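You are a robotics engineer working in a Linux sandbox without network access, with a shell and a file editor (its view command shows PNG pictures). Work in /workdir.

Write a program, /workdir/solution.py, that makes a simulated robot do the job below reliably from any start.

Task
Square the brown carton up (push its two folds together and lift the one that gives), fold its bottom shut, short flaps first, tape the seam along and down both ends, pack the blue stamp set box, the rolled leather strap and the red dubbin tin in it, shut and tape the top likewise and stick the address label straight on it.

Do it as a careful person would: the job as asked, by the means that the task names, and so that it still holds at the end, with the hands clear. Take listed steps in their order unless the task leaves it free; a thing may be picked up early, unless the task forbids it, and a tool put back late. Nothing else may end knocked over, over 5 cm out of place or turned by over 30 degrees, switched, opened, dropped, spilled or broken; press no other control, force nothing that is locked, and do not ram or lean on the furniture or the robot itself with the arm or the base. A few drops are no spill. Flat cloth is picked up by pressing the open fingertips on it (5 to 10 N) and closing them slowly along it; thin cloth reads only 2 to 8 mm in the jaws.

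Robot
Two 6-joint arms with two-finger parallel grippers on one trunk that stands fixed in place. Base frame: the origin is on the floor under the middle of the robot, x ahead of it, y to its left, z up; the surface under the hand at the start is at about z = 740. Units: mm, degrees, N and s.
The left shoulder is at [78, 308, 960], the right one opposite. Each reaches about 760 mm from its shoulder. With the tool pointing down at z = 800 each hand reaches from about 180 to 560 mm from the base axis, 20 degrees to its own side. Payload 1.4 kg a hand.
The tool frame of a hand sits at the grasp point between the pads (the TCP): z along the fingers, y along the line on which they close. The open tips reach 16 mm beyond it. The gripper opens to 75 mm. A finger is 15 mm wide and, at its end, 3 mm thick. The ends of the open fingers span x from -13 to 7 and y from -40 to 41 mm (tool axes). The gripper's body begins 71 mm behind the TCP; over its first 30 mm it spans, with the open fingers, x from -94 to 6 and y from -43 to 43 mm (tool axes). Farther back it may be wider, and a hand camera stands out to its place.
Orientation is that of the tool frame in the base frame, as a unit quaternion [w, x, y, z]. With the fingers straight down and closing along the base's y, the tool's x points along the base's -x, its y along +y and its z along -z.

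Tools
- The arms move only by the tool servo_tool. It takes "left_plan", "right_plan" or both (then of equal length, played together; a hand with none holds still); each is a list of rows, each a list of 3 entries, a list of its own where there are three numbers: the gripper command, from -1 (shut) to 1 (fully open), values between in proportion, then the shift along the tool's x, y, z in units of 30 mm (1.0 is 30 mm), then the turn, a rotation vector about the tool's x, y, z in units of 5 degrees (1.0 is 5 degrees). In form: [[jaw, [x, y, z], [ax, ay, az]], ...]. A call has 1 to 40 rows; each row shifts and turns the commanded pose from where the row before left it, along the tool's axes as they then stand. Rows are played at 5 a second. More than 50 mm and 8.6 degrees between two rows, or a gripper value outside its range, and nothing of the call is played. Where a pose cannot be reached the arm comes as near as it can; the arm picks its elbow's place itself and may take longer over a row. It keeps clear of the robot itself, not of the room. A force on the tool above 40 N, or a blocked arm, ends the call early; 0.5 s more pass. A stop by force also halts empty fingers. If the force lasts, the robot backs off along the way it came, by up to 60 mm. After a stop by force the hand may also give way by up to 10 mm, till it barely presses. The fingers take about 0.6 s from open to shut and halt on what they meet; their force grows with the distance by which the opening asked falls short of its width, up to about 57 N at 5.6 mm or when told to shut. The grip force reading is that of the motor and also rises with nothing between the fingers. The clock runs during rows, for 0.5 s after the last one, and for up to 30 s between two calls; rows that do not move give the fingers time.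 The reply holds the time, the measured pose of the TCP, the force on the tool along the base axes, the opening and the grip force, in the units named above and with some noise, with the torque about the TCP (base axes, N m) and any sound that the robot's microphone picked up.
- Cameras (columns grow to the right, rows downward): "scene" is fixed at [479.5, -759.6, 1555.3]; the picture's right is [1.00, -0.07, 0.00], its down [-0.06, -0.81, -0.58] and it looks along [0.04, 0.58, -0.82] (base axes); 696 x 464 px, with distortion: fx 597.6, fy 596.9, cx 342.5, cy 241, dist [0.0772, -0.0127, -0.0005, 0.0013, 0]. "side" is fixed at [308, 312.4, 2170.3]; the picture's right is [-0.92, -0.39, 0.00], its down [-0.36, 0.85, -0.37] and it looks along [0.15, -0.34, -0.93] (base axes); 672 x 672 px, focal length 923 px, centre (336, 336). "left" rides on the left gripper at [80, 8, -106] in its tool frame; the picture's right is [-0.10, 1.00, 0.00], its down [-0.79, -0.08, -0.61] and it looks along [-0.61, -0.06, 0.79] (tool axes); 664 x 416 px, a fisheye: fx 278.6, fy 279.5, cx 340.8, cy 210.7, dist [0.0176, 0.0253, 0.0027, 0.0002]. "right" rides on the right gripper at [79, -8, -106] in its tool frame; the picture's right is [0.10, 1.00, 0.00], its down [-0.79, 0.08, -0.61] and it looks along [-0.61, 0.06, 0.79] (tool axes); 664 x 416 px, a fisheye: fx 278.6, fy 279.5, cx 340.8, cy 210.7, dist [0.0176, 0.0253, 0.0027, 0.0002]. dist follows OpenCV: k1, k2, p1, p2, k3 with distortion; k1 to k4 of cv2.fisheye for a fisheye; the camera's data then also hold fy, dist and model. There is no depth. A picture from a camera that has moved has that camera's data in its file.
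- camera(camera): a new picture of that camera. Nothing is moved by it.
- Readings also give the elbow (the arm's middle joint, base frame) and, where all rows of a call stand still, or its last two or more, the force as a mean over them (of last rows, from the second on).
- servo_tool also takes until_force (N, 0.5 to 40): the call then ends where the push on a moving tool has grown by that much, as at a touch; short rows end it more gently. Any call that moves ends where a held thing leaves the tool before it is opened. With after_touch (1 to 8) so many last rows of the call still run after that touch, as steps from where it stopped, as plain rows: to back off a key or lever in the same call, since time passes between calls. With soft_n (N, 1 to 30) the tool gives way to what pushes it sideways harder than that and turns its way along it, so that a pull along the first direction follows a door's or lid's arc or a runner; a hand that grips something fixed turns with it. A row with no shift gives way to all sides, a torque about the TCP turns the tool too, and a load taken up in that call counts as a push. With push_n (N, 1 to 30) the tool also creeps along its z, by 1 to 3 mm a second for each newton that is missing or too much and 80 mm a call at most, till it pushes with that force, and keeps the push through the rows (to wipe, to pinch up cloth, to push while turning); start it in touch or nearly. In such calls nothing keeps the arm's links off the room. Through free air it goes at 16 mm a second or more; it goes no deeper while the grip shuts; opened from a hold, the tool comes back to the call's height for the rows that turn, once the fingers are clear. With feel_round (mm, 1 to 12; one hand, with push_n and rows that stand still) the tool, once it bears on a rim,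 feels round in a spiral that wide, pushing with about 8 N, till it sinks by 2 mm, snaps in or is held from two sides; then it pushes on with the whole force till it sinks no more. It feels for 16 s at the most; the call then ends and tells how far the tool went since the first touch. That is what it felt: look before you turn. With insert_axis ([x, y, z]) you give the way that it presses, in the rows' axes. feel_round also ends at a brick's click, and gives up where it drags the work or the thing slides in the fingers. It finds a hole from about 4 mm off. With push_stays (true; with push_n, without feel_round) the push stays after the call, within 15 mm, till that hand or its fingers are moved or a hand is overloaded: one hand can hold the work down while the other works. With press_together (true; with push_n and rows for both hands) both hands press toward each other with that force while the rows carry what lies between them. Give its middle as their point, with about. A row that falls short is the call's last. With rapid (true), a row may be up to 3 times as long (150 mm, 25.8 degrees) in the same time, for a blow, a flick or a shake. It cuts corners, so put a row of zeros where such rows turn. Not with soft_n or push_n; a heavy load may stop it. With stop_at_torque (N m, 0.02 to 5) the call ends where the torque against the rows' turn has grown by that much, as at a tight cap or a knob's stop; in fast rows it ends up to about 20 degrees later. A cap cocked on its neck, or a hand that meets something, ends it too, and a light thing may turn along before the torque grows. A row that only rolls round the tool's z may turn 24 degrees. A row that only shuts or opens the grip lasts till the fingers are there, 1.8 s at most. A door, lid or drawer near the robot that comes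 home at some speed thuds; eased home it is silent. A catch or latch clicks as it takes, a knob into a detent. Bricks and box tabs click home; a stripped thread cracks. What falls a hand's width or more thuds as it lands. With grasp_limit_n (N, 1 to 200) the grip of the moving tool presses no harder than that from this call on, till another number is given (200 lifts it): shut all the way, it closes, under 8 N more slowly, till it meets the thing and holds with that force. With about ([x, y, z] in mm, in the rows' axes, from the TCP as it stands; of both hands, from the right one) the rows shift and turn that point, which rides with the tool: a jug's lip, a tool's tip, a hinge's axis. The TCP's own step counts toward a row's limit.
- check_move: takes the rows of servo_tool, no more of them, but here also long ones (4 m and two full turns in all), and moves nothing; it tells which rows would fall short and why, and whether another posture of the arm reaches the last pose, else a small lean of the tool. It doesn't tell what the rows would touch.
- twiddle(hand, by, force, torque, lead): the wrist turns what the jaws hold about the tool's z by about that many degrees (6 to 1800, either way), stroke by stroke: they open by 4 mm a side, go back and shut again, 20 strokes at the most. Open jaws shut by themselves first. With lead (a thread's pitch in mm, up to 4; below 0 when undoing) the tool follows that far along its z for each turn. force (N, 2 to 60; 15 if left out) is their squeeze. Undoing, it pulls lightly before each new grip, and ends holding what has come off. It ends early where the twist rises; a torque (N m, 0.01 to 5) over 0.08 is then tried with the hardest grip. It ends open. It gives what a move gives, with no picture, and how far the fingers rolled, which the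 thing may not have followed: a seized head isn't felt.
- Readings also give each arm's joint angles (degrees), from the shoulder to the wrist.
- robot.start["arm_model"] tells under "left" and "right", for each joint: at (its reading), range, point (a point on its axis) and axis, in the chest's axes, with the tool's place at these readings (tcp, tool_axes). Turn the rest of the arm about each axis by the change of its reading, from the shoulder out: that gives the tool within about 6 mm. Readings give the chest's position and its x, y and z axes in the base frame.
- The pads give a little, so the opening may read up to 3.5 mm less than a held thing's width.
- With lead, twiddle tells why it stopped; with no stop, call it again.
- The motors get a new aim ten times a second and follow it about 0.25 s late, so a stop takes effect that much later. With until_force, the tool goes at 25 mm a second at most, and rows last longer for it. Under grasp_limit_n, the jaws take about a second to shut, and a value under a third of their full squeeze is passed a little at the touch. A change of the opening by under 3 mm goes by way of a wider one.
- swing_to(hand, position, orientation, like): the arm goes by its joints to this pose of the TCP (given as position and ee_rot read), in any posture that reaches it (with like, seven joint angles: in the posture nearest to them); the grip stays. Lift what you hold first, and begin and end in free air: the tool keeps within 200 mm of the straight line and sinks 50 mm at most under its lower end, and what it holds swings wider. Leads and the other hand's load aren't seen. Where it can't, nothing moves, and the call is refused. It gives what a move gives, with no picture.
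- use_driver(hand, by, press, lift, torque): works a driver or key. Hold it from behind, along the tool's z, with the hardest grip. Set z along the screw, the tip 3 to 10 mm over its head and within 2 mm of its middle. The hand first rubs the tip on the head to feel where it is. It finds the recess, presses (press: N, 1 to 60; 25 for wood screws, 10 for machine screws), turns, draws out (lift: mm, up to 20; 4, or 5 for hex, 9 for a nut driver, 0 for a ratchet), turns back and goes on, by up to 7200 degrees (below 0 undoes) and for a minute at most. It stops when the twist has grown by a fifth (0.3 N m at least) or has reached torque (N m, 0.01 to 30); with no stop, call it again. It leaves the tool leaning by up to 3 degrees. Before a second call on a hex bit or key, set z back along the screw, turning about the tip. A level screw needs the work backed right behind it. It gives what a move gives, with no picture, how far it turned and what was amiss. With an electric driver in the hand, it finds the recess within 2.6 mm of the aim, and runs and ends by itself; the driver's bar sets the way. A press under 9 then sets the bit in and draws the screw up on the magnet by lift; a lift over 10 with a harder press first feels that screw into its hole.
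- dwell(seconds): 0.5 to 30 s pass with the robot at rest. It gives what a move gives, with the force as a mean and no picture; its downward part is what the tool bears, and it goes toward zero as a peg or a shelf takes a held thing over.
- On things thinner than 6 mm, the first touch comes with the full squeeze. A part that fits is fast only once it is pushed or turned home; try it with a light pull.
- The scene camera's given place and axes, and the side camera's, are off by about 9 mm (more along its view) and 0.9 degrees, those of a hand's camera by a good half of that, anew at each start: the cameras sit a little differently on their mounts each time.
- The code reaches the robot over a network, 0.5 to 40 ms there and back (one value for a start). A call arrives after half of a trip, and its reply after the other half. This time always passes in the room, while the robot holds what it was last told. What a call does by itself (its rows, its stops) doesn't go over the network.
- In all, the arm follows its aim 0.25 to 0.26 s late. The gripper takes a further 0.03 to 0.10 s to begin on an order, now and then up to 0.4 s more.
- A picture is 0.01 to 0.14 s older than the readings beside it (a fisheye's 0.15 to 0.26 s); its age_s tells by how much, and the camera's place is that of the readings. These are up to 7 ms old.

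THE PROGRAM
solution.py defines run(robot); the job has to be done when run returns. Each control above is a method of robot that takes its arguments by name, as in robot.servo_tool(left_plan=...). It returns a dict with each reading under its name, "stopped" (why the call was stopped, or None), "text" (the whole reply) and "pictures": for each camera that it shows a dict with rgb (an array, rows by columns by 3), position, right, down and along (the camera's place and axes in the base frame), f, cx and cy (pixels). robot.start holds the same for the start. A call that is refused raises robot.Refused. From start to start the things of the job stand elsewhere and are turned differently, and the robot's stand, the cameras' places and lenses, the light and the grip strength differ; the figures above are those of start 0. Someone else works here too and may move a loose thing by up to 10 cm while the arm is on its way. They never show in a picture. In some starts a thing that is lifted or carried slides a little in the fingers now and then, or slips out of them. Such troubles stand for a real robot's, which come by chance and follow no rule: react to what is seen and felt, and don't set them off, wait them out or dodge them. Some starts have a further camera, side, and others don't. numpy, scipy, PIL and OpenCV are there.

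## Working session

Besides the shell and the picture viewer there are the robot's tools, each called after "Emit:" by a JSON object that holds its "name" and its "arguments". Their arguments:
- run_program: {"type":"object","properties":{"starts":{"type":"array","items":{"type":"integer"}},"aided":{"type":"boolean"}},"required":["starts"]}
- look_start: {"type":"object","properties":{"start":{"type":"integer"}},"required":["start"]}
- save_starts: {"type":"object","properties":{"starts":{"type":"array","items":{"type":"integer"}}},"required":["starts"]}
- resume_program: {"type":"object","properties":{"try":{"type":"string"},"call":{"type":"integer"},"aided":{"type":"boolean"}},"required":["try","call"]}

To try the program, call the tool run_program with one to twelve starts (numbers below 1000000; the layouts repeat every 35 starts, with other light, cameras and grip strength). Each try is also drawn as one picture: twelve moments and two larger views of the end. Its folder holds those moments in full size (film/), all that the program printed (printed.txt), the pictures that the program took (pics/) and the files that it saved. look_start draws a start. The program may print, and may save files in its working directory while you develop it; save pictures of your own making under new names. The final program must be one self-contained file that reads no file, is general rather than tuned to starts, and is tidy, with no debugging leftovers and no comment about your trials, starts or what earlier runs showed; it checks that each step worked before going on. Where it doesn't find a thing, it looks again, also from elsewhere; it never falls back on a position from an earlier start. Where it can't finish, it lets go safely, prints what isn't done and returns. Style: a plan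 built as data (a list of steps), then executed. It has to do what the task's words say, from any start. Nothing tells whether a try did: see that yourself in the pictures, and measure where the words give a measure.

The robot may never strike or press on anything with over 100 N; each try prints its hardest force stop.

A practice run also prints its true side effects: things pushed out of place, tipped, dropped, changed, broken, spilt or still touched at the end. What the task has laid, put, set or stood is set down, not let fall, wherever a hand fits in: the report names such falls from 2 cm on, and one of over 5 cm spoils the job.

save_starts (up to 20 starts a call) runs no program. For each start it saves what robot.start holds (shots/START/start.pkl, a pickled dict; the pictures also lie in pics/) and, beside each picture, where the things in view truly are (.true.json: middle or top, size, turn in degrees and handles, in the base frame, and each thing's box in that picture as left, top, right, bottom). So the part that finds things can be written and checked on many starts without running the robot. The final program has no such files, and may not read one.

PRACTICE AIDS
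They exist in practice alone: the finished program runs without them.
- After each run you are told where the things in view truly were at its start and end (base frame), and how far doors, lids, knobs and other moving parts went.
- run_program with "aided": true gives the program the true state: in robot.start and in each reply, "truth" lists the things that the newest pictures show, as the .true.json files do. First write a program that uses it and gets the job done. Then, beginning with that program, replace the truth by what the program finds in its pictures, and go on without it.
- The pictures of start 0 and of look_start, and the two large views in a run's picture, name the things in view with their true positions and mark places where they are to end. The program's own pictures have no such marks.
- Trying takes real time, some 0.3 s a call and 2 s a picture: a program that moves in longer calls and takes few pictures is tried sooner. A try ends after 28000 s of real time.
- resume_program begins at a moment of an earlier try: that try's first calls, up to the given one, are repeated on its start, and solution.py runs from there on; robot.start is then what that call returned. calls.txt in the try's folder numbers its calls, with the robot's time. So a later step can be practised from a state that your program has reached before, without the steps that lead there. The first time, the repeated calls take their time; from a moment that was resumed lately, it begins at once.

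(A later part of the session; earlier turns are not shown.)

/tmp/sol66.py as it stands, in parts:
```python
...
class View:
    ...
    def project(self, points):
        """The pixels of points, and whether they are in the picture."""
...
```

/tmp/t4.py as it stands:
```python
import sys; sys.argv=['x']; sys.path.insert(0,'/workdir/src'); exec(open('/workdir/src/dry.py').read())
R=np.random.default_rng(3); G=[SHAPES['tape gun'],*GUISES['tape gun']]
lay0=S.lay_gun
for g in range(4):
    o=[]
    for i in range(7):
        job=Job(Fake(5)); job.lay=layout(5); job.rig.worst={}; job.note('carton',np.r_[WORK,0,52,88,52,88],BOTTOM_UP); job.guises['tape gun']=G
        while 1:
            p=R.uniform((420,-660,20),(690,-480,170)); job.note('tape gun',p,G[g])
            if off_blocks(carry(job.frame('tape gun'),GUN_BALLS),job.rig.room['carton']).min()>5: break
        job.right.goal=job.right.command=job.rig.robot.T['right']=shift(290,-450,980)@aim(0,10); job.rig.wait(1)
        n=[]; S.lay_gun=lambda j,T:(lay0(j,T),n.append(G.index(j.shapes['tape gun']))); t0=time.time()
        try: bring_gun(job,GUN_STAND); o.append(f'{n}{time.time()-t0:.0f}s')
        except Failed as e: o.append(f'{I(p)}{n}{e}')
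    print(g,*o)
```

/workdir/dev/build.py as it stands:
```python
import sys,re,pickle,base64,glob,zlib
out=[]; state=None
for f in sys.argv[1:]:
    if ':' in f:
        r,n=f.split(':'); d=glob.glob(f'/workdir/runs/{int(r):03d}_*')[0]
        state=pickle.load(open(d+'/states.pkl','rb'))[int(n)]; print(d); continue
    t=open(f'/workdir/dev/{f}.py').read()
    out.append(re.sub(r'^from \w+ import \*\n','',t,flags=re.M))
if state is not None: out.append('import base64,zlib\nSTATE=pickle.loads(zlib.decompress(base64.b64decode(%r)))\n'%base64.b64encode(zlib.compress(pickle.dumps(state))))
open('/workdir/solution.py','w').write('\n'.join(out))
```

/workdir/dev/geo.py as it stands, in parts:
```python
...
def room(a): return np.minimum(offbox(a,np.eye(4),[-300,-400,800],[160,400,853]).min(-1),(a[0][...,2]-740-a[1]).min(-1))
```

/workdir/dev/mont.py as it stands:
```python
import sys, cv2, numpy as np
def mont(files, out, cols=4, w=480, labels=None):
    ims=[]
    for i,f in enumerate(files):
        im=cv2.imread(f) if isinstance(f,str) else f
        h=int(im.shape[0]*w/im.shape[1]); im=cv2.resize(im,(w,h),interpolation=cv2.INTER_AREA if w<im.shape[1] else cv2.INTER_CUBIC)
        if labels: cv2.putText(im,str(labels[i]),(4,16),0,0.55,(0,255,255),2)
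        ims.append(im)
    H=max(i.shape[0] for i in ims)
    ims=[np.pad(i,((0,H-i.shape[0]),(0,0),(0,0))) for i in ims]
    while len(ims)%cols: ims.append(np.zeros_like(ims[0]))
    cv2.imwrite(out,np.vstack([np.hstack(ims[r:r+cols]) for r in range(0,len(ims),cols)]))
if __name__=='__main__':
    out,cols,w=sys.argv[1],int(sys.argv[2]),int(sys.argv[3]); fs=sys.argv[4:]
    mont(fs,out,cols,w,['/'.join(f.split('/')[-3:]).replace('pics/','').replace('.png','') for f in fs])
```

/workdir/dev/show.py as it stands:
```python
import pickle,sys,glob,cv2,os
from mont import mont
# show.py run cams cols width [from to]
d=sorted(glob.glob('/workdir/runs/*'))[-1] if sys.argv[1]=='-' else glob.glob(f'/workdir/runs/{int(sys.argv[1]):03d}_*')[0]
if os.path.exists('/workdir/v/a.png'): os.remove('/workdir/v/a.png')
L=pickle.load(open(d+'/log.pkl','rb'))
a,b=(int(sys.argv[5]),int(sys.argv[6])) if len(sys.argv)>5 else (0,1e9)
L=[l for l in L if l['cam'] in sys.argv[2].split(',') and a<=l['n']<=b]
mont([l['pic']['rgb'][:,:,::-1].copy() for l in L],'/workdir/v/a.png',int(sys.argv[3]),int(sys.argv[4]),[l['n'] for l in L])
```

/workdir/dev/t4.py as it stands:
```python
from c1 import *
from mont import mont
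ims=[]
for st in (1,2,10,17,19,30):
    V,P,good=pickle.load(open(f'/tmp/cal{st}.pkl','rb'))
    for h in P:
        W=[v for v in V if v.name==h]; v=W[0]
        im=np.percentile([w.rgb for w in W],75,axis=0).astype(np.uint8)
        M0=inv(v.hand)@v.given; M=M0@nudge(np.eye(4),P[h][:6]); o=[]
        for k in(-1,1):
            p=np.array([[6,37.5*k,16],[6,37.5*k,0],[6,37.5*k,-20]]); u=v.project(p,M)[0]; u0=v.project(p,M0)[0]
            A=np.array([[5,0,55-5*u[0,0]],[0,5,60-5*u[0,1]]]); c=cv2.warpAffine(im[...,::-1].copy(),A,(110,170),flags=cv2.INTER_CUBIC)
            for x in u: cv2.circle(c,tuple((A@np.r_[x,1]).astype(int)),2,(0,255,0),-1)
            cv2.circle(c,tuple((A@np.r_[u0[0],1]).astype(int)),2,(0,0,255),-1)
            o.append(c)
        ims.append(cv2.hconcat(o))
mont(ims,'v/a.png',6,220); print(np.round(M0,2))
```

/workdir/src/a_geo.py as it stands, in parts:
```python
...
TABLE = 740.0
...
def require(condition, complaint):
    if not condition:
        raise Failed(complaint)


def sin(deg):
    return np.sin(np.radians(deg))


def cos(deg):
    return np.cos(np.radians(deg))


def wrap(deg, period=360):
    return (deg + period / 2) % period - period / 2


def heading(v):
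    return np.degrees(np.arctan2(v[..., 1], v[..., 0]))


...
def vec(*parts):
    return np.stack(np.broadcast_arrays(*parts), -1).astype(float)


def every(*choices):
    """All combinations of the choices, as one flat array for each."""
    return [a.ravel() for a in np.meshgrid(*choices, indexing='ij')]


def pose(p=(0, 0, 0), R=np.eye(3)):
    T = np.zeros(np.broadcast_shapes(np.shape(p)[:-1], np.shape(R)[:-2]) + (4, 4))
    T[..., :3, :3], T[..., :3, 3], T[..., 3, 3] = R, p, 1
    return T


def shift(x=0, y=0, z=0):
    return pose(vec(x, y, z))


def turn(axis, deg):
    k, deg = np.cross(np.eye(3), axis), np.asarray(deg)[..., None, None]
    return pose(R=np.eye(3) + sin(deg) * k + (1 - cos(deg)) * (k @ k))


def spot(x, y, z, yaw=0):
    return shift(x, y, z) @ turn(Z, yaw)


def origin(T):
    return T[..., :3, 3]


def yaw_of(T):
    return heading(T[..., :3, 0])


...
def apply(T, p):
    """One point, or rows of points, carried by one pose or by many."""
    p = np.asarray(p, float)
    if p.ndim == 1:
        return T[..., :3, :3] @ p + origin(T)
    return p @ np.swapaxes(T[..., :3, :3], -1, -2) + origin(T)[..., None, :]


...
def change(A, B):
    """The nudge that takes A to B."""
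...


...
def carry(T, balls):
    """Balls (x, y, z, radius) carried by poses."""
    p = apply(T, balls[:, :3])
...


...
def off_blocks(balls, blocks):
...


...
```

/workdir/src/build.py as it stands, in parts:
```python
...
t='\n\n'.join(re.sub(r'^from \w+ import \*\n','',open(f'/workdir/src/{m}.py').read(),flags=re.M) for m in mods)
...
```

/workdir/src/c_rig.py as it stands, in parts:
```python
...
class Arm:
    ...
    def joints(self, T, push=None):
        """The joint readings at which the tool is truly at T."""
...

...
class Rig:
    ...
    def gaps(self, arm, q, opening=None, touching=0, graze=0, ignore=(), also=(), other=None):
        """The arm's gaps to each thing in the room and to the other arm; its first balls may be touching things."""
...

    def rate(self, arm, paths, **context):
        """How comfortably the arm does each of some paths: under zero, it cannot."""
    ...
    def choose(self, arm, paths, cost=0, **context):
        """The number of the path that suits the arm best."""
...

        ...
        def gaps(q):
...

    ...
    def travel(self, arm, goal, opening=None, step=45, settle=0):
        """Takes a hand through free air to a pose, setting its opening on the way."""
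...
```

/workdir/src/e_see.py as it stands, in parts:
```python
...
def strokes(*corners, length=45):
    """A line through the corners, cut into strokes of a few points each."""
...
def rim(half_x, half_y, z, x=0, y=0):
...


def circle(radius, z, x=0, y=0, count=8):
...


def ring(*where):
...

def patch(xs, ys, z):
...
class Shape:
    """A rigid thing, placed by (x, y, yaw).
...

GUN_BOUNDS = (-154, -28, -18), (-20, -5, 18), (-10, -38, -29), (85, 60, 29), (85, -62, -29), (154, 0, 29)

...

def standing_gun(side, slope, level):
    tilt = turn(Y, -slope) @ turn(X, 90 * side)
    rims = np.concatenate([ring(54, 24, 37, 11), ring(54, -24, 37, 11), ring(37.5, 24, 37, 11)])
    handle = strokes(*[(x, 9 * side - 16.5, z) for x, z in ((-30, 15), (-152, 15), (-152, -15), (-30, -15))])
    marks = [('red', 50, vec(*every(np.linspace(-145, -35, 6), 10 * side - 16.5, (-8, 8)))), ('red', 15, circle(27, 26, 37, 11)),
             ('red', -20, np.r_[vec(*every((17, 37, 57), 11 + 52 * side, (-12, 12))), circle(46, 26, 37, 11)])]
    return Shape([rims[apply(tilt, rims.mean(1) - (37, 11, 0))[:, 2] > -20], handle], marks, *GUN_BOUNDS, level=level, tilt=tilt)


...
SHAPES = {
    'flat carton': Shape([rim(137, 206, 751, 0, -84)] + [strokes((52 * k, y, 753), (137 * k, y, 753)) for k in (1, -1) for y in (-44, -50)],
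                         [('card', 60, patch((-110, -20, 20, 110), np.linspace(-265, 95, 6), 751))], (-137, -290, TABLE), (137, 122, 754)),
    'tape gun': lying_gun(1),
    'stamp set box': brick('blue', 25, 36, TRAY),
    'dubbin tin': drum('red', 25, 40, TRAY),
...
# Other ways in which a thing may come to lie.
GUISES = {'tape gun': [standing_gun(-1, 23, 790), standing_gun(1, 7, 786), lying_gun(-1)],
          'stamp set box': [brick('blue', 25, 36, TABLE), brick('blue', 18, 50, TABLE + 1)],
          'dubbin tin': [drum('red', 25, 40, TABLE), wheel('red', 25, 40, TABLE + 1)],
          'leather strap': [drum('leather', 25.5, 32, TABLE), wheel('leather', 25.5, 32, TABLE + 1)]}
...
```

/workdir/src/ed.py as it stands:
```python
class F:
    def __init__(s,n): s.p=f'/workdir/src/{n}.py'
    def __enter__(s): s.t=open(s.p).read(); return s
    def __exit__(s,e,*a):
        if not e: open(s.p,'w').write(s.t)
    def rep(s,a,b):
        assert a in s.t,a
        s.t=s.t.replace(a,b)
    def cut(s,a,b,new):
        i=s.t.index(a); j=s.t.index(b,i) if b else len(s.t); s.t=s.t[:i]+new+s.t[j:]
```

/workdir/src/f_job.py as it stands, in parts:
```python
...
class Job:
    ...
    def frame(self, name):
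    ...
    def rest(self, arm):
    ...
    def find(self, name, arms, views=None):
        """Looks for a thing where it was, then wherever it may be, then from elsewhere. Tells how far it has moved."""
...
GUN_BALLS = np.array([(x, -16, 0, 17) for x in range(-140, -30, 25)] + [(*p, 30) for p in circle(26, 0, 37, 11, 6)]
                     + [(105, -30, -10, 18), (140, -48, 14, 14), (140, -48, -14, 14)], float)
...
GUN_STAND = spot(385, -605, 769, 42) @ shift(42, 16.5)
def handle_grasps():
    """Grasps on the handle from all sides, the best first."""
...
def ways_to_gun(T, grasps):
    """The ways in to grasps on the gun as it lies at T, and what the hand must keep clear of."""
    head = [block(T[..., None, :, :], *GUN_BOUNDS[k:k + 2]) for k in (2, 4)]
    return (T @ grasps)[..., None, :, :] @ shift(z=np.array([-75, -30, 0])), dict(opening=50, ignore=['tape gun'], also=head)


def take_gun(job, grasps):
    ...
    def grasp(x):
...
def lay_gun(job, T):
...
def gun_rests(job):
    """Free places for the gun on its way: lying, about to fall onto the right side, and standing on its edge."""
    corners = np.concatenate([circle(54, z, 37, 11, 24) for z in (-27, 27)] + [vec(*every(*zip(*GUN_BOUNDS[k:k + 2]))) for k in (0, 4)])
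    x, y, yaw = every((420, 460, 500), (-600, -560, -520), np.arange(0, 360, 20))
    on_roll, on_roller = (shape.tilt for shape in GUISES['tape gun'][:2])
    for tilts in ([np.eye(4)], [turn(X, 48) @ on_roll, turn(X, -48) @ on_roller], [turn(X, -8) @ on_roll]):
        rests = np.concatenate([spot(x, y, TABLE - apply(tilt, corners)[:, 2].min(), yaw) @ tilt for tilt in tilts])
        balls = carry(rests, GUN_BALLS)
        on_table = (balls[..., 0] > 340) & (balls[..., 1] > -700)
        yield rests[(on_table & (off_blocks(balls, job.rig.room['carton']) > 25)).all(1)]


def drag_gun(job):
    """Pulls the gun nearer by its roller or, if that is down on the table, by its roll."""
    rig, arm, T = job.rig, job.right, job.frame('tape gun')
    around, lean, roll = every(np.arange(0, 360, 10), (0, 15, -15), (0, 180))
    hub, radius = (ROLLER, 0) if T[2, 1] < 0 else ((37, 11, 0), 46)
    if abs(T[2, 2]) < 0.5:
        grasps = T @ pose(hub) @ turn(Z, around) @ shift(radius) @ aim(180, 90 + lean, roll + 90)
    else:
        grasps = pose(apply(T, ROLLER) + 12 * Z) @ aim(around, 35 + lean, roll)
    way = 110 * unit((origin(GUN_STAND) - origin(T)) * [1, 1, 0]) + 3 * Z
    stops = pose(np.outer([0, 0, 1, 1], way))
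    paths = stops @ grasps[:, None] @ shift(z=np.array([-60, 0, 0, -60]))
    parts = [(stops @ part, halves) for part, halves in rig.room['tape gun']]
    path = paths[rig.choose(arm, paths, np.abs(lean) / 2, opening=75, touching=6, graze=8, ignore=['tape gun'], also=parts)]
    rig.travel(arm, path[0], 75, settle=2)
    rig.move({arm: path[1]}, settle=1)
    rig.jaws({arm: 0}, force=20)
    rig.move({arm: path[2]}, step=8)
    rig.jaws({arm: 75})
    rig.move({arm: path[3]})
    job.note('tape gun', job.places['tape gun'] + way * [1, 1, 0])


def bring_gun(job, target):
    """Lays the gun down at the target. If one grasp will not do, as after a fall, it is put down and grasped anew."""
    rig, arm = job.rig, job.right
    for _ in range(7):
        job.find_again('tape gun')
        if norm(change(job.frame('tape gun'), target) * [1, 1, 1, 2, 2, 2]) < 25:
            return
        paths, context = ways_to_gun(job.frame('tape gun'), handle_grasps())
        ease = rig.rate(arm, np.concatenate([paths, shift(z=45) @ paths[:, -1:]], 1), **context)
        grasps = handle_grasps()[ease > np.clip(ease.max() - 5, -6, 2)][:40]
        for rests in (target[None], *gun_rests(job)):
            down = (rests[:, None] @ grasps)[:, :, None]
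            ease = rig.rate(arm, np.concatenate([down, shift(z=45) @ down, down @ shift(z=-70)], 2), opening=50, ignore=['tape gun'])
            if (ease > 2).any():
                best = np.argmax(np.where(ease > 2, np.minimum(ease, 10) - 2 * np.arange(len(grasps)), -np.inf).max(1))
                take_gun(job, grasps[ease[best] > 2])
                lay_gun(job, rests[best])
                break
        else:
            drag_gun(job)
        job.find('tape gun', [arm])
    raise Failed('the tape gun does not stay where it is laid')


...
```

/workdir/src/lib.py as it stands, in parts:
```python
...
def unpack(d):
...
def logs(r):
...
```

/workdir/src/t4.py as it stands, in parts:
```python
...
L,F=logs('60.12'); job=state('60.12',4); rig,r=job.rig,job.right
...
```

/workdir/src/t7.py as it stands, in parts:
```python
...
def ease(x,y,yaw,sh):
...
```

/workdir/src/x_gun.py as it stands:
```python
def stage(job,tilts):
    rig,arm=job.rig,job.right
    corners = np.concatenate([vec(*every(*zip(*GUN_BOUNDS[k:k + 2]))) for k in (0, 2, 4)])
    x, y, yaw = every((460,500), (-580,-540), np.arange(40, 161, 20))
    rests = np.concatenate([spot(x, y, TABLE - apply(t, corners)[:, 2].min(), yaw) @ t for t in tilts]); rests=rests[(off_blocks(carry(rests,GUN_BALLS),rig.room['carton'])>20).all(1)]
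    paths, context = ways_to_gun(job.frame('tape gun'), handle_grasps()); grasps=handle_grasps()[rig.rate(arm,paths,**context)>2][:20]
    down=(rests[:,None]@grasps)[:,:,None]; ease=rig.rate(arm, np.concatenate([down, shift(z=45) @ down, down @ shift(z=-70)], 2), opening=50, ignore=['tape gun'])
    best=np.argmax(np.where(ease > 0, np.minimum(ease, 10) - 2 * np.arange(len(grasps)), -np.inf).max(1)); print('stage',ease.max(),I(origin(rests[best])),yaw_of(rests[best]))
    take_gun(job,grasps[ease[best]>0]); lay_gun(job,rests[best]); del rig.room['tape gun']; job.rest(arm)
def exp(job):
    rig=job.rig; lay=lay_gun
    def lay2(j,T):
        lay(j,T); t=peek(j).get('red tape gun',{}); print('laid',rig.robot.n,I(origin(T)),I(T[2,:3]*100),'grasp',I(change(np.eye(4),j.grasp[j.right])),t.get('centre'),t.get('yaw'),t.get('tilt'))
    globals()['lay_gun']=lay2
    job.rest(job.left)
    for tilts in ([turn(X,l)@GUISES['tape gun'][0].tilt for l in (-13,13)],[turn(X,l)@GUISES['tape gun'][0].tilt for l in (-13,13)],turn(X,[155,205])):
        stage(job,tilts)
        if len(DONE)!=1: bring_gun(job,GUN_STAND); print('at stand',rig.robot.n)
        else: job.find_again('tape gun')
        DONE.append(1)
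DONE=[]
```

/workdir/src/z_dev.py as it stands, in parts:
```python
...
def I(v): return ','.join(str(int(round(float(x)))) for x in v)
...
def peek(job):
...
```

Emit:
{"name": "resume_program", "arguments": {"try": "048_start21", "call": 195, "aided": true}}

```text
start 21: the program ran to its end; ended at 367 s after 66 calls; force stops 0; side effects: none; picture: runs/079_start21/film.png
truly, at the start (base frame, mm): brown carton middle [530.0, -219.0, 742.0], turned -101.0 degrees; blue stamp set box middle [521.0, 53.0, 762.0], turned -93.0 degrees; brown carton inside top [486.0, -210.0, 828.0], turned -101.0 degrees; rolled leather strap middle [436.0, 101.0, 760.0], turned -93.0 degrees; red dubbin tin middle [431.0, 15.0, 764.0], turned -93.0 degrees; address label middle [665.0, 54.0, 815.0], turned -65.0 degrees; brown carton front bottom flap middle [438.0, -201.0, 742.0], turned to 0.0 degrees (shut 90.0, open 0.0); brown carton left bottom flap middle [448.0, -167.0, 749.0], turned to 0.0 degrees (shut 90.0, open 0.0); brown carton back bottom flap middle [406.0, -368.0, 752.0], turned to 0.0 degrees (shut 90.0, open 0.0); brown carton right bottom flap middle [403.0, -403.0, 745.0], turned to -0.0 degrees (shut 90.0, open 0.0); brown carton left wall middle [537.0, -184.0, 749.0], turned to 2.0 degrees (shut 90.0, open 0.0); brown carton back wall middle [498.0, -386.0, 752.0], turned to 178.0 degrees (shut 90.0, open 0.0); brown carton right wall middle [491.0, -420.0, 745.0], turned to 2.0 degrees (shut 90.0, open 0.0); brown carton left top flap middle [625.0, -201.0, 749.0], turned to 0.0 degrees (shut 90.0, open 0.0); brown carton front top flap middle [622.0, -236.0, 742.0], turned to 0.0 degrees (shut 90.0, open 0.0); brown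 carton back top flap middle [590.0, -403.0, 752.0], turned to 0.0 degrees (shut 90.0, open 0.0)
truly, at the end (base frame, mm): brown carton middle [361.0, -254.0, 876.0], turned -72.0 degrees; blue stamp set box middle [521.0, 53.0, 762.0], turned -93.0 degrees; brown carton inside top [444.0, -226.0, 921.0], turned -72.0 degrees; rolled leather strap middle [436.0, 101.0, 760.0], turned -93.0 degrees; red dubbin tin middle [431.0, 15.0, 764.0], turned -93.0 degrees; address label middle [665.0, 54.0, 815.0], turned -65.0 degrees; red tape gun middle [448.0, -612.0, 769.0], turned -86.0 degrees; brown carton right top flap middle [483.0, -344.0, 787.0], turned to 1.4 degrees (shut 90.0, open 0.0); brown carton right wall middle [483.0, -345.0, 876.0], turned to 87.9 degrees (shut 90.0, open 0.0); brown carton right bottom flap middle [471.0, -304.0, 924.0], turned to 88.9 degrees (shut 90.0, open 0.0); brown carton front top flap middle [363.0, -253.0, 783.0], turned to 1.5 degrees (shut 90.0, open 0.0); brown carton front bottom flap middle [394.0, -243.0, 953.0], turned to 52.6 degrees (shut 90.0, open 0.0); brown carton back top flap middle [528.0, -205.0, 783.0], turned to -0.1 degrees (shut 90.0, open 0.0); brown carton back wall middle [528.0, -205.0, 876.0], turned to 92.1 degrees (shut 90.0, open 0.0); brown carton back bottom flap middle [496.0, -216.0, 953.0], turned to 52.8 degrees (shut 90.0, open 0.0); brown carton left bottom flap middle [419.0, -155.0, 924.0], turned to 88.9 degrees (shut 90.0, open 0.0)
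truly, parts that move: brown carton front bottom flap turns from 90 (shut) to 0 (open) degrees: 0 at the start, 0 to 81.8 on the way, 52.6 at the end; brown carton left bottom flap turns from 90 (shut) to 0 (open) degrees: 0 at the start, 0 to 89.6 on the way, 88.9 at the end; brown carton back bottom flap turns from 90 (shut) to 0 (open) degrees: 0 at the start, 0 to 80.8 on the way, 52.8 at the end; brown carton right bottom flap turns from 90 (shut) to 0 (open) degrees: -0 at the start, -0 to 89.5 on the way, 88.9 at the end; brown carton left wall turns from 90 (shut) to 0 (open) degrees: 2 at the start, 2 to 87.9 on the way, 87.9 at the end; brown carton back wall turns from 90 (shut) to 0 (open) degrees: 178 at the start, 92.1 to 178 on the way, 92.1 at the end; brown carton right wall turns from 90 (shut) to 0 (open) degrees: 2 at the start, 2 to 87.9 on the way, 87.9 at the end; brown carton left top flap turns from 90 (shut) to 0 (open) degrees: 0 at the start, 0 to 0 on the way, 0 at the end
```

```bash
cd /workdir; cut -c1-260 runs/079*/out.txt | head -50
```

```text
{}
    198 withdraw r e1,0,0,0,0,0 F-4,3,-3 w0/43
    201 withdraw l e-3,2,-8,2,2,0 F-2,3,-2 w75/0
  see 207 tape gun 405,-585,51 ev 0,-34 3,-34 3,-34 0,-35 NO
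  see 207 tape gun 378,-636,90 ev 9,-31 31,-30 32,-30 9,-31 NO
  see 207 tape gun 676,-598,116 ev 20,32 60,68 12,41 10,21 
    209 drag_gun r e-1,-1,-2,0,1,1 F-4,1,0 w75/0
    211 drag_gun r e0,0,-3,0,0,1 F3,0,2 w58/17
    212 drag_gun r e-3,2,-5,0,1,1 F3,-1,-2 w56/18
    213 drag_gun r e-1,2,-2,0,1,1 F2,0,0 w75/0
    214 drag_gun r e1,0,1,0,0,0 F2,-1,0 w75/0
  see 218 tape gun 585,-579,123 ev 6,-7 49,1 43,3 12,-21 NO
  see 218 tape gun 585,-579,123 ev 6,-7 47,1 46,3 13,-7 NO
  see 218 tape gun 582,-575,125 ev 21,-30 47,1 30,-34 21,-30 NO
  see 223 tape gun 583,-576,124 ev 16,29 57,67 37,36 11,2 
  see 228 tape gun 584,-577,126 ev 10,18 54,58 24,31 8,13 
    230 take_gun r e0,-2,8,-1,-1,0 F-6,3,8 w60/0
    233 take_gun r e2,2,3,0,-1,0 F2,-3,7 w22/60
    234 take_gun r eR1,4,-12 F4,-4,-6 w22/60
    236 settle r eR0,0,0 F2,-1,-5 w22/61
    237 lay_gun r eR-5,-8,3 F-2,3,3 w22/60
    238 lay_gun r e3,-4,0,-2,0,2 F-2,2,1 w50/0
    239 lay_gun r e0,-3,-2,-1,0,1 F0,-1,0 w50/0
laid 240 460,-600,769 0,0,100 grasp -42,-17,0,-165,-4,35 [461.0, -615.0, 769.0] -122.0 0
  see 244 tape gun 464,-610,-121 ev 87,96 
  see 249 tape gun 462,-612,-122 ev 88,97 
    251 take_gun r e-2,0,0,0,1,-1 F0,1,0 w60/0
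    254 take_gun r e2,-2,0,0,0,0 F-4,3,0 w22/60
    255 take_gun r eR0,-1,0 F0,0,-5 w22/60
    256 STOP stopped in row 12 (right hand): the held thing left the tool; the commanded pose is now the measured one
FAIL 256 Failed('the move was stopped: stopped in row 12 (right hand): the held thing left the tool; the commanded pose is now the measured one') ['exp:2071', 'bring_gun:1422', 'lay2:2066', 'lay_gun:1362', 'travel:552', 'play2:2015', 'play:409', 'send:431']
```

```bash
cd /workdir/src; cat > /tmp/e.py <<'E'
from ed import *
with F('f_job') as f:
    f.rep("around, lean, roll = every(np.arange(0, 360, 10), (0, 15, -15), (0, 180))\n    hub","around, lean, roll, veer = every(np.arange(0, 360, 10), (0, 15, -15), (0, 180), (0, 25, 50))\n    hub")
    f.cut("    way = 110","    rig.travel(arm, path[0], 75, settle=2)",'''    way = heading(origin(GUN_STAND) - origin(T)) + veer
    stops = pose(vec(100 * cos(way), 100 * sin(way), 3)[:, None] * [[0], [0], [1], [1]])
    paths = stops @ grasps[:, None] @ shift(z=np.array([-50, 0, 0, -50]))
    own = rig.gaps(arm, arm.joints(paths[:, :2]), 75, touching=6).min((1, 2))
    path = paths[rig.choose(arm, paths, np.abs(lean) / 2 + veer / 5 - 5 * np.minimum(own + 8, 0), opening=75, ignore=['tape gun'])]
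''')
    f.rep("job.places['tape gun'] + way * [1, 1, 0])","job.places['tape gun'] + change(path[1], path[2])[:3] * [1, 1, 0])")
    f.rep("""                best = np.argmax(np.where(ease > 2, np.minimum(ease, 10) - 2 * np.arange(len(grasps)), -np.inf).max(1))
""","""                merit = np.where(ease > 2, np.minimum(ease, 10) - 2 * np.arange(len(grasps)), -np.inf).max(1)
                best = np.argmax(merit - np.abs(wrap(yaw_of(rests) - yaw_of(target))) / 5)
""")
open('x_gun.py','w').write('''
def stage(job,tilts):
    rig,arm=job.rig,job.right
    corners = np.concatenate([circle(54, z, 37, 11, 24) for z in (-27, 27)] + [vec(*every(*zip(*GUN_BOUNDS[k:k + 2]))) for k in (0, 4)])
    x, y, yaw = every((420,460,500), (-600,-560,-520), np.arange(0, 360, 20))
    rests = np.concatenate([spot(x, y, TABLE - apply(t, corners)[:, 2].min(), yaw) @ t for t in tilts]); rests=rests[(off_blocks(carry(rests,GUN_BALLS),rig.room['carton'])>20).all(1)]
    paths, context = ways_to_gun(job.frame('tape gun'), handle_grasps()); grasps=handle_grasps()[rig.rate(arm,paths,**context)>2][:40]
    down=(rests[:,None]@grasps)[:,:,None]; ease=rig.rate(arm, np.concatenate([down, shift(z=45) @ down, down @ shift(z=-70)], 2), opening=50, ignore=['tape gun'])
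    best=np.argmax(np.where(ease > 2, np.minimum(ease, 10) - 2 * np.arange(len(grasps)), -np.inf).max(1)); print('stage',ease.max(),I(origin(rests[best])),yaw_of(rests[best]))
    take_gun(job,grasps[ease[best]>2]); lay_gun(job,rests[best]); job.find('tape gun',[arm])
def exp(job):
    rig=job.rig; lay=lay_gun
    def lay2(j,T):
        lay(j,T); t=peek(j).get('red tape gun',{}); print('laid',rig.robot.n,I(origin(T)),round(yaw_of(T)),I(T[2,:3]*100),'grasp',I(origin(j.grasp[j.right])),I(j.grasp[j.right][:3,2]*100),t.get('centre'),t.get('yaw'),t.get('tilt'))
    globals()['lay_gun']=lay2
    job.rest(job.left)
    for l in (8,-48):
        stage(job,[turn(X,l)@GUISES['tape gun'][0].tilt])
        require(job.shapes['tape gun'] is not SHAPES['tape gun'],'flat')
    bring_gun(job,GUN_STAND); print('at stand',rig.robot.n)
''')
E
python3 - < /tmp/e.py; cd ..; python3 src/build.py;  python3 /tmp/t4.py; python3 src/build.py from=72.8:5 exp=gun trace=1-19 film=right
```

```text
0 [0]1s [0]1s [0]1s [0]0s [0]0s [0]1s [0]0s
1 [0, 0]0s [0, 0]0s [0, 0]1s [0, 0]1s [0, 0]1s [0, 0]1s [0, 0]1s
2 [0, 0]2s [0, 0]1s [0, 0]3s [0, 0]1s [0, 0]4s [0, 0]1s 469,-526,133[]the tape gun does not stay where it is laid
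3 [1, 0, 0]1s [1, 0, 0]3s [1, 0, 0]3s [1, 0, 0]1s [1, 0, 0]1s [1, 0, 0]1s [1, 0, 0]3s
resume 072_start8 236
```

Emit:
{"name": "resume_program", "arguments": {"try": "072_start8", "call": 236, "aided": true}}

```text
start 8: the program ran to its end; ended at 454 s after 91 calls; force stops 0; side effects: none; picture: runs/080_start8/film.png
truly, at the start (base frame, mm): brown carton middle [476.0, -83.0, 742.0], turned -89.0 degrees; blue stamp set box middle [472.0, 154.0, 762.0], turned -91.0 degrees; brown carton inside top [431.0, -83.0, 828.0], turned -89.0 degrees; rolled leather strap middle [385.0, 198.0, 760.0], turned -91.0 degrees; red dubbin tin middle [383.0, 112.0, 764.0], turned -91.0 degrees; address label middle [626.0, 178.0, 815.0], turned -92.0 degrees; brown carton front bottom flap middle [382.0, -85.0, 742.0], turned to 0.0 degrees (shut 90.0, open 0.0); prize tray middle [426.0, 154.0, 746.0], turned -91.0 degrees; brown carton left bottom flap middle [385.0, -49.0, 749.0], turned to 0.0 degrees (shut 90.0, open 0.0); brown carton back bottom flap middle [386.0, -254.0, 752.0], turned to 0.0 degrees (shut 90.0, open 0.0); brown carton right bottom flap middle [390.0, -289.0, 745.0], turned to -0.0 degrees (shut 90.0, open 0.0); brown carton left wall middle [475.0, -47.0, 749.0], turned to 2.0 degrees (shut 90.0, open 0.0); brown carton back wall middle [479.0, -252.0, 752.0], turned to 178.0 degrees (shut 90.0, open 0.0); brown carton right wall middle [480.0, -288.0, 745.0], turned to 2.0 degrees (shut 90.0, open 0.0); brown carton left top flap middle [565.0, -46.0, 749.0], turned to 0.0 degrees (shut 90.0, open 0.0); brown carton front top flap middle [570.0, -81.0, 742.0], turned to 0.0 degrees (shut 90.0, open 0.0)
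truly, at the end (base frame, mm): brown carton middle [411.0, -248.0, 876.0], turned -61.0 degrees; blue stamp set box middle [472.0, 154.0, 762.0], turned -91.0 degrees; brown carton inside top [487.0, -206.0, 921.0], turned -61.0 degrees; rolled leather strap middle [385.0, 198.0, 760.0], turned -91.0 degrees; red dubbin tin middle [383.0, 112.0, 764.0], turned -91.0 degrees; address label middle [626.0, 178.0, 815.0], turned -92.0 degrees; red tape gun middle [353.0, -542.0, 767.0], turned 47.0 degrees; brown carton front top flap middle [411.0, -248.0, 783.0], turned to 0.2 degrees (shut 90.0, open 0.0); prize tray middle [426.0, 154.0, 746.0], turned -91.0 degrees; brown carton right top flap middle [546.0, -313.0, 787.0], turned to -0.1 degrees (shut 90.0, open 0.0); brown carton right wall middle [546.0, -313.0, 876.0], turned to 89.8 degrees (shut 90.0, open 0.0); brown carton right bottom flap middle [525.0, -275.0, 925.0], turned to 87.3 degrees (shut 90.0, open 0.0); brown carton front bottom flap middle [441.0, -232.0, 954.0], turned to 51.7 degrees (shut 90.0, open 0.0)
truly, parts that move: brown carton front bottom flap turns from 90 (shut) to 0 (open) degrees: 0 at the start, 0 to 90 on the way, 51.7 at the end; brown carton left bottom flap turns from 90 (shut) to 0 (open) degrees: 0 at the start, 0 to 90 on the way, 87.5 at the end; brown carton back bottom flap turns from 90 (shut) to 0 (open) degrees: 0 at the start, 0 to 90.3 on the way, 49.2 at the end; brown carton right bottom flap turns from 90 (shut) to 0 (open) degrees: -0 at the start, -0 to 90 on the way, 87.3 at the end; brown carton left wall turns from 90 (shut) to 0 (open) degrees: 2 at the start, 2 to 89.8 on the way, 89.8 at the end; brown carton back wall turns from 90 (shut) to 0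 (open) degrees: 178 at the start, 90.2 to 178 on the way, 90.2 at the end; brown carton right wall turns from 90 (shut) to 0 (open) degrees: 2 at the start, 2 to 89.8 on the way, 89.8 at the end; brown carton left top flap turns from 90 (shut) to 0 (open) degrees: 0 at the start, 0 to 0 on the way, -0 at the end
```

```bash
cd /workdir; cut -c1-160 runs/080*/out.txt | sed 's/|.*//' | grep -v "settle" | head -70
```

```text
stage 17.754721951641386 460,-560,798 96.61915382490102
  see 242 tape gun 404,-564,42 ev 88,97 
    244 take_gun r e-6,9,-7,1,1,0 F-1,0,5 w60/0 
    249 take_gun r e0,-2,-1,0,0,0 F-2,2,1 w22/58 
    252 take_gun r eR-3,2,-1 F0,0,-5 w22/58 
    259 lay_gun r eR1,2,1 F-2,1,-2 w22/58 
    262 lay_gun r e1,2,2,-1,-1,0 F0,0,1 w50/0 
    265 lay_gun r e-3,6,-6,1,0,0 F0,-1,-2 w50/0 
laid 268 460,-560,798 97 39,-91,14 grasp -64,-16,0 0,0,-100 [459.0, -551.0, 789.0] 101.0 90
  see 272 tape gun 453,-556,101 ev 0,32 55,75 32,29 9,30 
stage 13.814324819624403 420,-600,793 57.50768528017724
  see 277 tape gun 455,-555,102 ev 9,28 43,62 41,55 16,19 
    279 take_gun r e-3,7,-8,1,0,-1 F-1,2,0 w60/0 
    284 take_gun r e-3,2,-2,0,1,0 F-1,1,1 w36/58 
    287 take_gun r eR-5,8,-2 F0,0,-5 w34/57 
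    294 lay_gun r eR-1,2,-2 F-1,0,-2 w34/56 
    297 lay_gun r e-2,2,-5,1,-1,-1 F-1,0,0 w50/1 
    300 lay_gun r e-5,8,-12,2,0,-1 F1,-1,-3 w50/1 
laid 303 420,-600,793 58 26,-62,-74 grasp -64,-16,0 -41,89,-19 [401.0, -567.0, 789.0] 31.0 164
  see 307 tape gun 400,-617,60 ev 15,19 9,50 18,68 14,47 NO
  see 307 tape gun 342,-644,55 ev 21,88 7,70 18,68 14,47 NO
  see 307 tape gun 342,-641,56 ev 21,88 6,71 14,66 13,87 NO
  see 312 tape gun 400,-599,62 ev 9,-13 18,-9 7,-34 6,-24 NO
  see 312 tape gun 345,-548,48 ev 23,26 14,46 21,51 23,35 NO
  see 312 tape gun 345,-548,47 ev 23,26 6,26 21,51 23,35 NO
  see 317 tape gun 408,-602,59 ev 6,-11 10,-17 7,-34 6,-16 NO
  see 317 tape gun 330,-536,46 ev 20,28 14,51 30,52 29,48 
  see 322 tape gun 347,-546,46 ev 7,22 8,60 10,57 38,45 
FAIL 322 Failed('the right hand has no room to work') ['exp:2079', 'bring_gun:1422', 'take_gun:1317', 'approach:1099', 'come:1314', 'choose:494', 'require:25']
```

```bash
cd /workdir; python3 src/show.py 80 3 500 305,310,315,320,321,322
```

```text
(no output)
```

View /workdir/v/a.png

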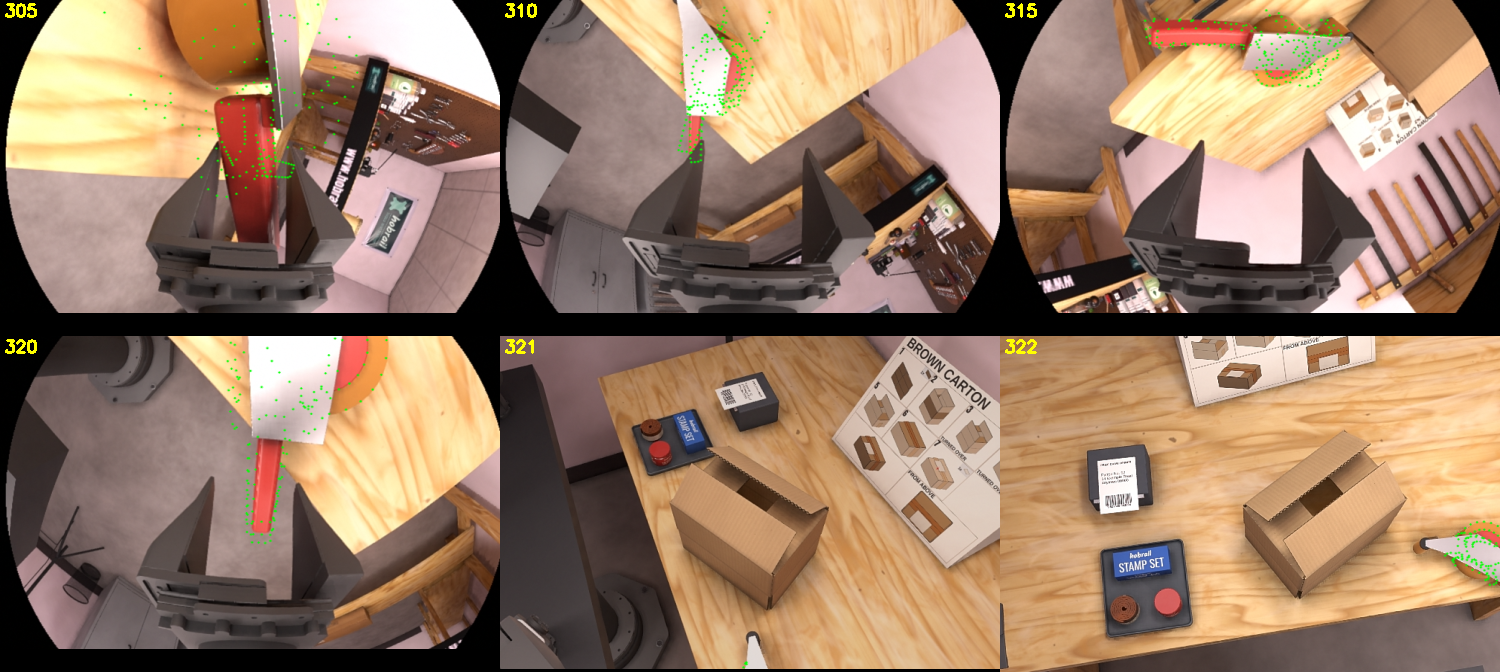

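```bash
cd /workdir; python3 - <<'E'
import sys; sys.path.insert(0,'/workdir/src')
from lib import *
L,F=logs('80'); T=spot(353,-542,767,47)@turn(X,180); ims=[]
for n in (315,310):
    v=unpack(L[n]); xs,ys=np.meshgrid(np.arange(-170,170,.5),np.arange(-80,80,.5)); uv,_=v.project(apply(T,vec(xs,ys,-28)))
    im=cv2.remap(v.rgb[...,::-1].copy(),uv.astype(np.float32),None,cv2.INTER_CUBIC)
    for x in range(-150,151,50): im[:,(x+170)*2]//=2
    for y in range(-50,51,50): im[(y+80)*2]//=2
    ims.append(im)
cv2.imwrite('v/a.png',np.hstack(ims))
E
```

```text
(no output)
```

View /workdir/v/a.png

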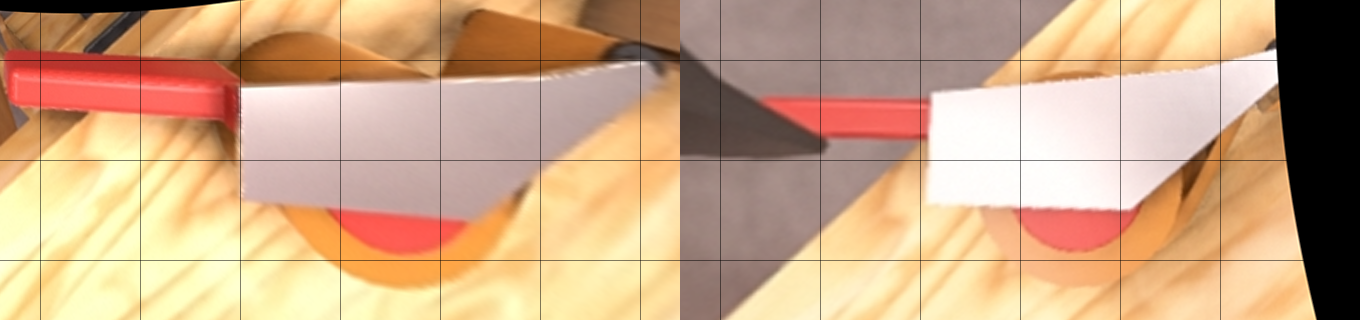

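```bash
cd /workdir/src; cat > /tmp/e.py <<'E'
from ed import *
with F('e_see') as f:
    f.cut("GUN_BOUNDS =","def standing_gun",'''# Corners of the tape gun's handle, roll, roller end and side plate.
GUN_BOUNDS = (-154, -28, -18), (-20, -5, 18), (-10, -38, -29), (85, 60, 29), (85, -62, -29), (154, 0, 29), (-45, -35, -29), (0, 24, -26)


def lying_gun():
    edges = [ring(37.5, 23.5, 37, 11), ring(54, 24, 37, 11), rim(65, 10.5, 14, -88, -16.5)]
    marks = [('red', 30, circle(27, 26, 37, 11)), ('red', 40, patch(np.linspace(-140, -35, 6), (-22, -11), 10)),
             ('red', -20, circle(46, 26, 37, 11))]
    return Shape(edges, marks, *GUN_BOUNDS, level=769)


def upturned_gun():
    rims = np.concatenate([ring(54, -24, 37, 11), ring(37.5, -24, 37, 11)])
    plate = strokes(*vec((-45, -45, 58, 148, 90, -45), (-33, 22, 26, -48, -44, -33), -29))
    marks = [('red', 50, patch(np.linspace(-140, -55, 6), (-22, -11), -10)), ('red', 15, patch((22, 37, 52), 36, -24)),
             ('tan', -25, patch((-30, 0, 30, 60), (-22, 10), -29))]
    return Shape([rims[rims.mean(1)[:, 1] > 30], plate, rim(52, 10.5, -14, -101, -16.5)], marks, *GUN_BOUNDS, level=767, tilt=turn(X, 180))


''')
    f.rep("lying_gun(1)","lying_gun()"); f.rep("lying_gun(-1)","upturned_gun()")
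with F('f_job') as f:
    f.rep("for k in (2, 4)]","for k in (2, 4, 6)]")
    f.cut('''    """Free places for the gun on its way''',"        balls = carry(rests",'''    """Free places for the gun on its way: lying, and standing on its edge."""
    for shape in (SHAPES['tape gun'], GUISES['tape gun'][0]):
        rests = shape.frame(vec(*every((440, 470, 500), (-600, -560, -520), np.arange(0, 360, 20))))
        if shape is not SHAPES['tape gun']:
            rests = shift(z=4) @ np.r_[rests, rests @ turn(X, -8)]
''')
with F('x_gun') as f:
    f.cut("    for l in (8","    bring_gun(job,GUN_STAND); p","""    for t in (turn(X,8)@GUISES['tape gun'][0].tilt,turn(X,180)):
        stage(job,[t])
        require(job.shapes['tape gun'] is not SHAPES['tape gun'],'flat')
""")
E
python3 - < /tmp/e.py; cd ..; python3 src/build.py;  python3 /tmp/t4.py; python3 src/build.py from=72.8:5 exp=gun trace=1-19
```

```text
0 [0]1s [0]1s [0]1s [0]0s [0]0s [0]1s [0]0s
1 [0, 0]1s [0, 0]1s [0, 0]1s [0, 0]1s [0, 0]3s [0, 0]2s [0, 0]2s
2 604,-512,84[]the tape gun does not stay where it is laid 625,-502,35[]the tape gun does not stay where it is laid 649,-589,92[]the tape gun does not stay where it is laid 460,-534,64[]the tape gun does not stay where it is laid 655,-610,104[]the tape gun does not stay where it is laid 528,-550,49[]the tape gun does not stay where it is laid 469,-526,133[]the tape gun does not stay where it is laid
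3 573,-494,51[1, 1, 1, 1, 1, 1, 1]the tape gun does not stay where it is laid 650,-630,165[1, 1, 1, 1, 1]the tape gun does not stay where it is laid 588,-551,166[1, 1, 1, 1, 1]the tape gun does not stay where it is laid 632,-518,28[]the right hand has no room to work 520,-645,49[1, 1, 1, 1, 1, 1, 1]the tape gun does not stay where it is laid 478,-505,39[]the tape gun does not stay where it is laid 500,-571,147[1, 1, 1, 1, 1, 1, 1]the tape gun does not stay where it is laid
resume 072_start8 236
```

Emit:
{"name": "resume_program", "arguments": {"try": "072_start8", "call": 236, "aided": true}}

```text
start 8: the program ran to its end; ended at 384 s after 27 calls; force stops 0; side effects: none; picture: runs/081_start8/film.png
truly, at the start (base frame, mm): brown carton middle [476.0, -83.0, 742.0], turned -89.0 degrees; blue stamp set box middle [472.0, 154.0, 762.0], turned -91.0 degrees; brown carton inside top [431.0, -83.0, 828.0], turned -89.0 degrees; rolled leather strap middle [385.0, 198.0, 760.0], turned -91.0 degrees; red dubbin tin middle [383.0, 112.0, 764.0], turned -91.0 degrees; address label middle [626.0, 178.0, 815.0], turned -92.0 degrees; brown carton front bottom flap middle [382.0, -85.0, 742.0], turned to 0.0 degrees (shut 90.0, open 0.0); prize tray middle [426.0, 154.0, 746.0], turned -91.0 degrees; brown carton left bottom flap middle [385.0, -49.0, 749.0], turned to 0.0 degrees (shut 90.0, open 0.0); brown carton back bottom flap middle [386.0, -254.0, 752.0], turned to 0.0 degrees (shut 90.0, open 0.0); brown carton right bottom flap middle [390.0, -289.0, 745.0], turned to -0.0 degrees (shut 90.0, open 0.0); brown carton left wall middle [475.0, -47.0, 749.0], turned to 2.0 degrees (shut 90.0, open 0.0); brown carton back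 wall middle [479.0, -252.0, 752.0], turned to 178.0 degrees (shut 90.0, open 0.0); brown carton right wall middle [480.0, -288.0, 745.0], turned to 2.0 degrees (shut 90.0, open 0.0); brown carton left top flap middle [565.0, -46.0, 749.0], turned to 0.0 degrees (shut 90.0, open 0.0); brown carton front top flap middle [570.0, -81.0, 742.0], turned to 0.0 degrees (shut 90.0, open 0.0)
truly, at the end (base frame, mm): brown carton middle [414.0, -284.0, 876.0], turned -56.0 degrees; blue stamp set box middle [472.0, 154.0, 762.0], turned -91.0 degrees; brown carton inside top [486.0, -236.0, 921.0], turned -56.0 degrees; rolled leather strap middle [385.0, 198.0, 760.0], turned -91.0 degrees; red dubbin tin middle [383.0, 112.0, 764.0], turned -91.0 degrees; address label middle [626.0, 178.0, 815.0], turned -92.0 degrees; red tape gun middle [458.0, -550.0, 789.0], turned 102.0 degrees; brown carton right top flap middle [554.0, -337.0, 787.0], turned to -0.1 degrees (shut 90.0, open 0.0); brown carton right wall middle [555.0, -337.0, 876.0], turned to 89.6 degrees (shut 90.0, open 0.0); brown carton front top flap middle [414.0, -284.0, 783.0], turned to 0.1 degrees (shut 90.0, open 0.0); prize tray middle [426.0, 154.0, 746.0], turned -91.0 degrees; brown carton right bottom flap middle [531.0, -301.0, 925.0], turned to 87.4 degrees (shut 90.0, open 0.0); brown carton front bottom flap middle [442.0, -265.0, 954.0], turned to 52.1 degrees (shut 90.0, open 0.0)
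truly, parts that move: brown carton front bottom flap turns from 90 (shut) to 0 (open) degrees: 0 at the start, 0 to 90 on the way, 52.1 at the end; brown carton left bottom flap turns from 90 (shut) to 0 (open) degrees: 0 at the start, 0 to 90 on the way, 87.7 at the end; brown carton back bottom flap turns from 90 (shut) to 0 (open) degrees: 0 at the start, 0 to 90.3 on the way, 48.5 at the end; brown carton right bottom flap turns from 90 (shut) to 0 (open) degrees: -0 at the start, -0 to 90 on the way, 87.4 at the end; brown carton left wall turns from 90 (shut) to 0 (open) degrees: 2 at the start, 2 to 89.6 on the way, 89.6 at the end; brown carton back wall turns from 90 (shut) to 0 (open) degrees: 178 at the start, 90.4 to 178 on the way, 90.4 at the end; brown carton right wall turns from 90 (shut) to 0 (open) degrees: 2 at the start, 2 to 89.6 on the way, 89.6 at the end; brown carton left top flap turns from 90 (shut) to 0 (open) degrees: 0 at the start, 0 to 0 on the way, -0 at the end
```

```bash
cd /workdir; cut -c1-160 runs/081*/out.txt | sed 's/|.*//' | grep -v "settle" | tail -n +10 | head -70
```

```text
  see 258 tape gun 453,-557,102 ev 3,33 57,75 32,34 9,0 
stage -120.33047473273382 420,-600,769 0.0
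FAIL 258 ValueError('zero-size array to reduction operation maximum which has no identity') ['exp:2085', 'stage:2077', 'take_gun:1326', 'approach:1108', 'come:1
```

```bash
cd /workdir/src; cat > /tmp/e.py <<'E'
from ed import *
with F('f_job') as f:
    f.cut('''    """Free places for the gun on its way''',"        balls = carry(rests",'''    """Free places for the gun on its way: lying, almost lying, and standing on its edge."""
    corners = np.concatenate([circle(54, z, 37, 11, 24) for z in (-27, 27)] + [vec(*every(*zip(*GUN_BOUNDS[k:k + 2]))) for k in (0, 4, 6)])
    x, y, yaw = every((440, 470, 500), (-600, -560, -520), np.arange(0, 360, 20))
    for tilts in ([np.eye(4)], turn(X, [-22, 22]), [turn(X, -8) @ GUISES['tape gun'][0].tilt]):
        rests = np.concatenate([spot(x, y, TABLE - apply(tilt, corners)[:, 2].min(), yaw) @ tilt for tilt in tilts])
''')
    f.rep("down @ shift(z=-70)","down @ shift(z=-85)")
with F('x_gun') as f:
    f.rep("turn(X,180)","turn(X,-158)"); f.rep("(420,460,500)","(460,500)")
E
python3 - < /tmp/e.py; cd ..; python3 src/build.py;  python3 /tmp/t4.py; python3 src/build.py from=72.8:5 exp=gun trace=1-19
```

```text
0 [0]1s [0]1s [0]1s [0]0s [0]0s [0]1s [0]0s
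1 [0, 0]0s [0, 0]0s [0, 0]1s [0, 0]1s [0, 0]2s [0, 0]2s [0, 0]2s
2 [0, 0]1s [0, 0]1s [0, 0]3s [0, 0]1s [0, 0]5s [0, 0]1s 469,-526,133[]the tape gun does not stay where it is laid
3 [1, 0, 0]1s [1, 1, 0, 0]3s [1, 1, 0, 0]3s [1, 0, 0]1s [1, 0, 0]1s [1, 0, 0]1s [1, 1, 0, 0]3s
resume 072_start8 236
```

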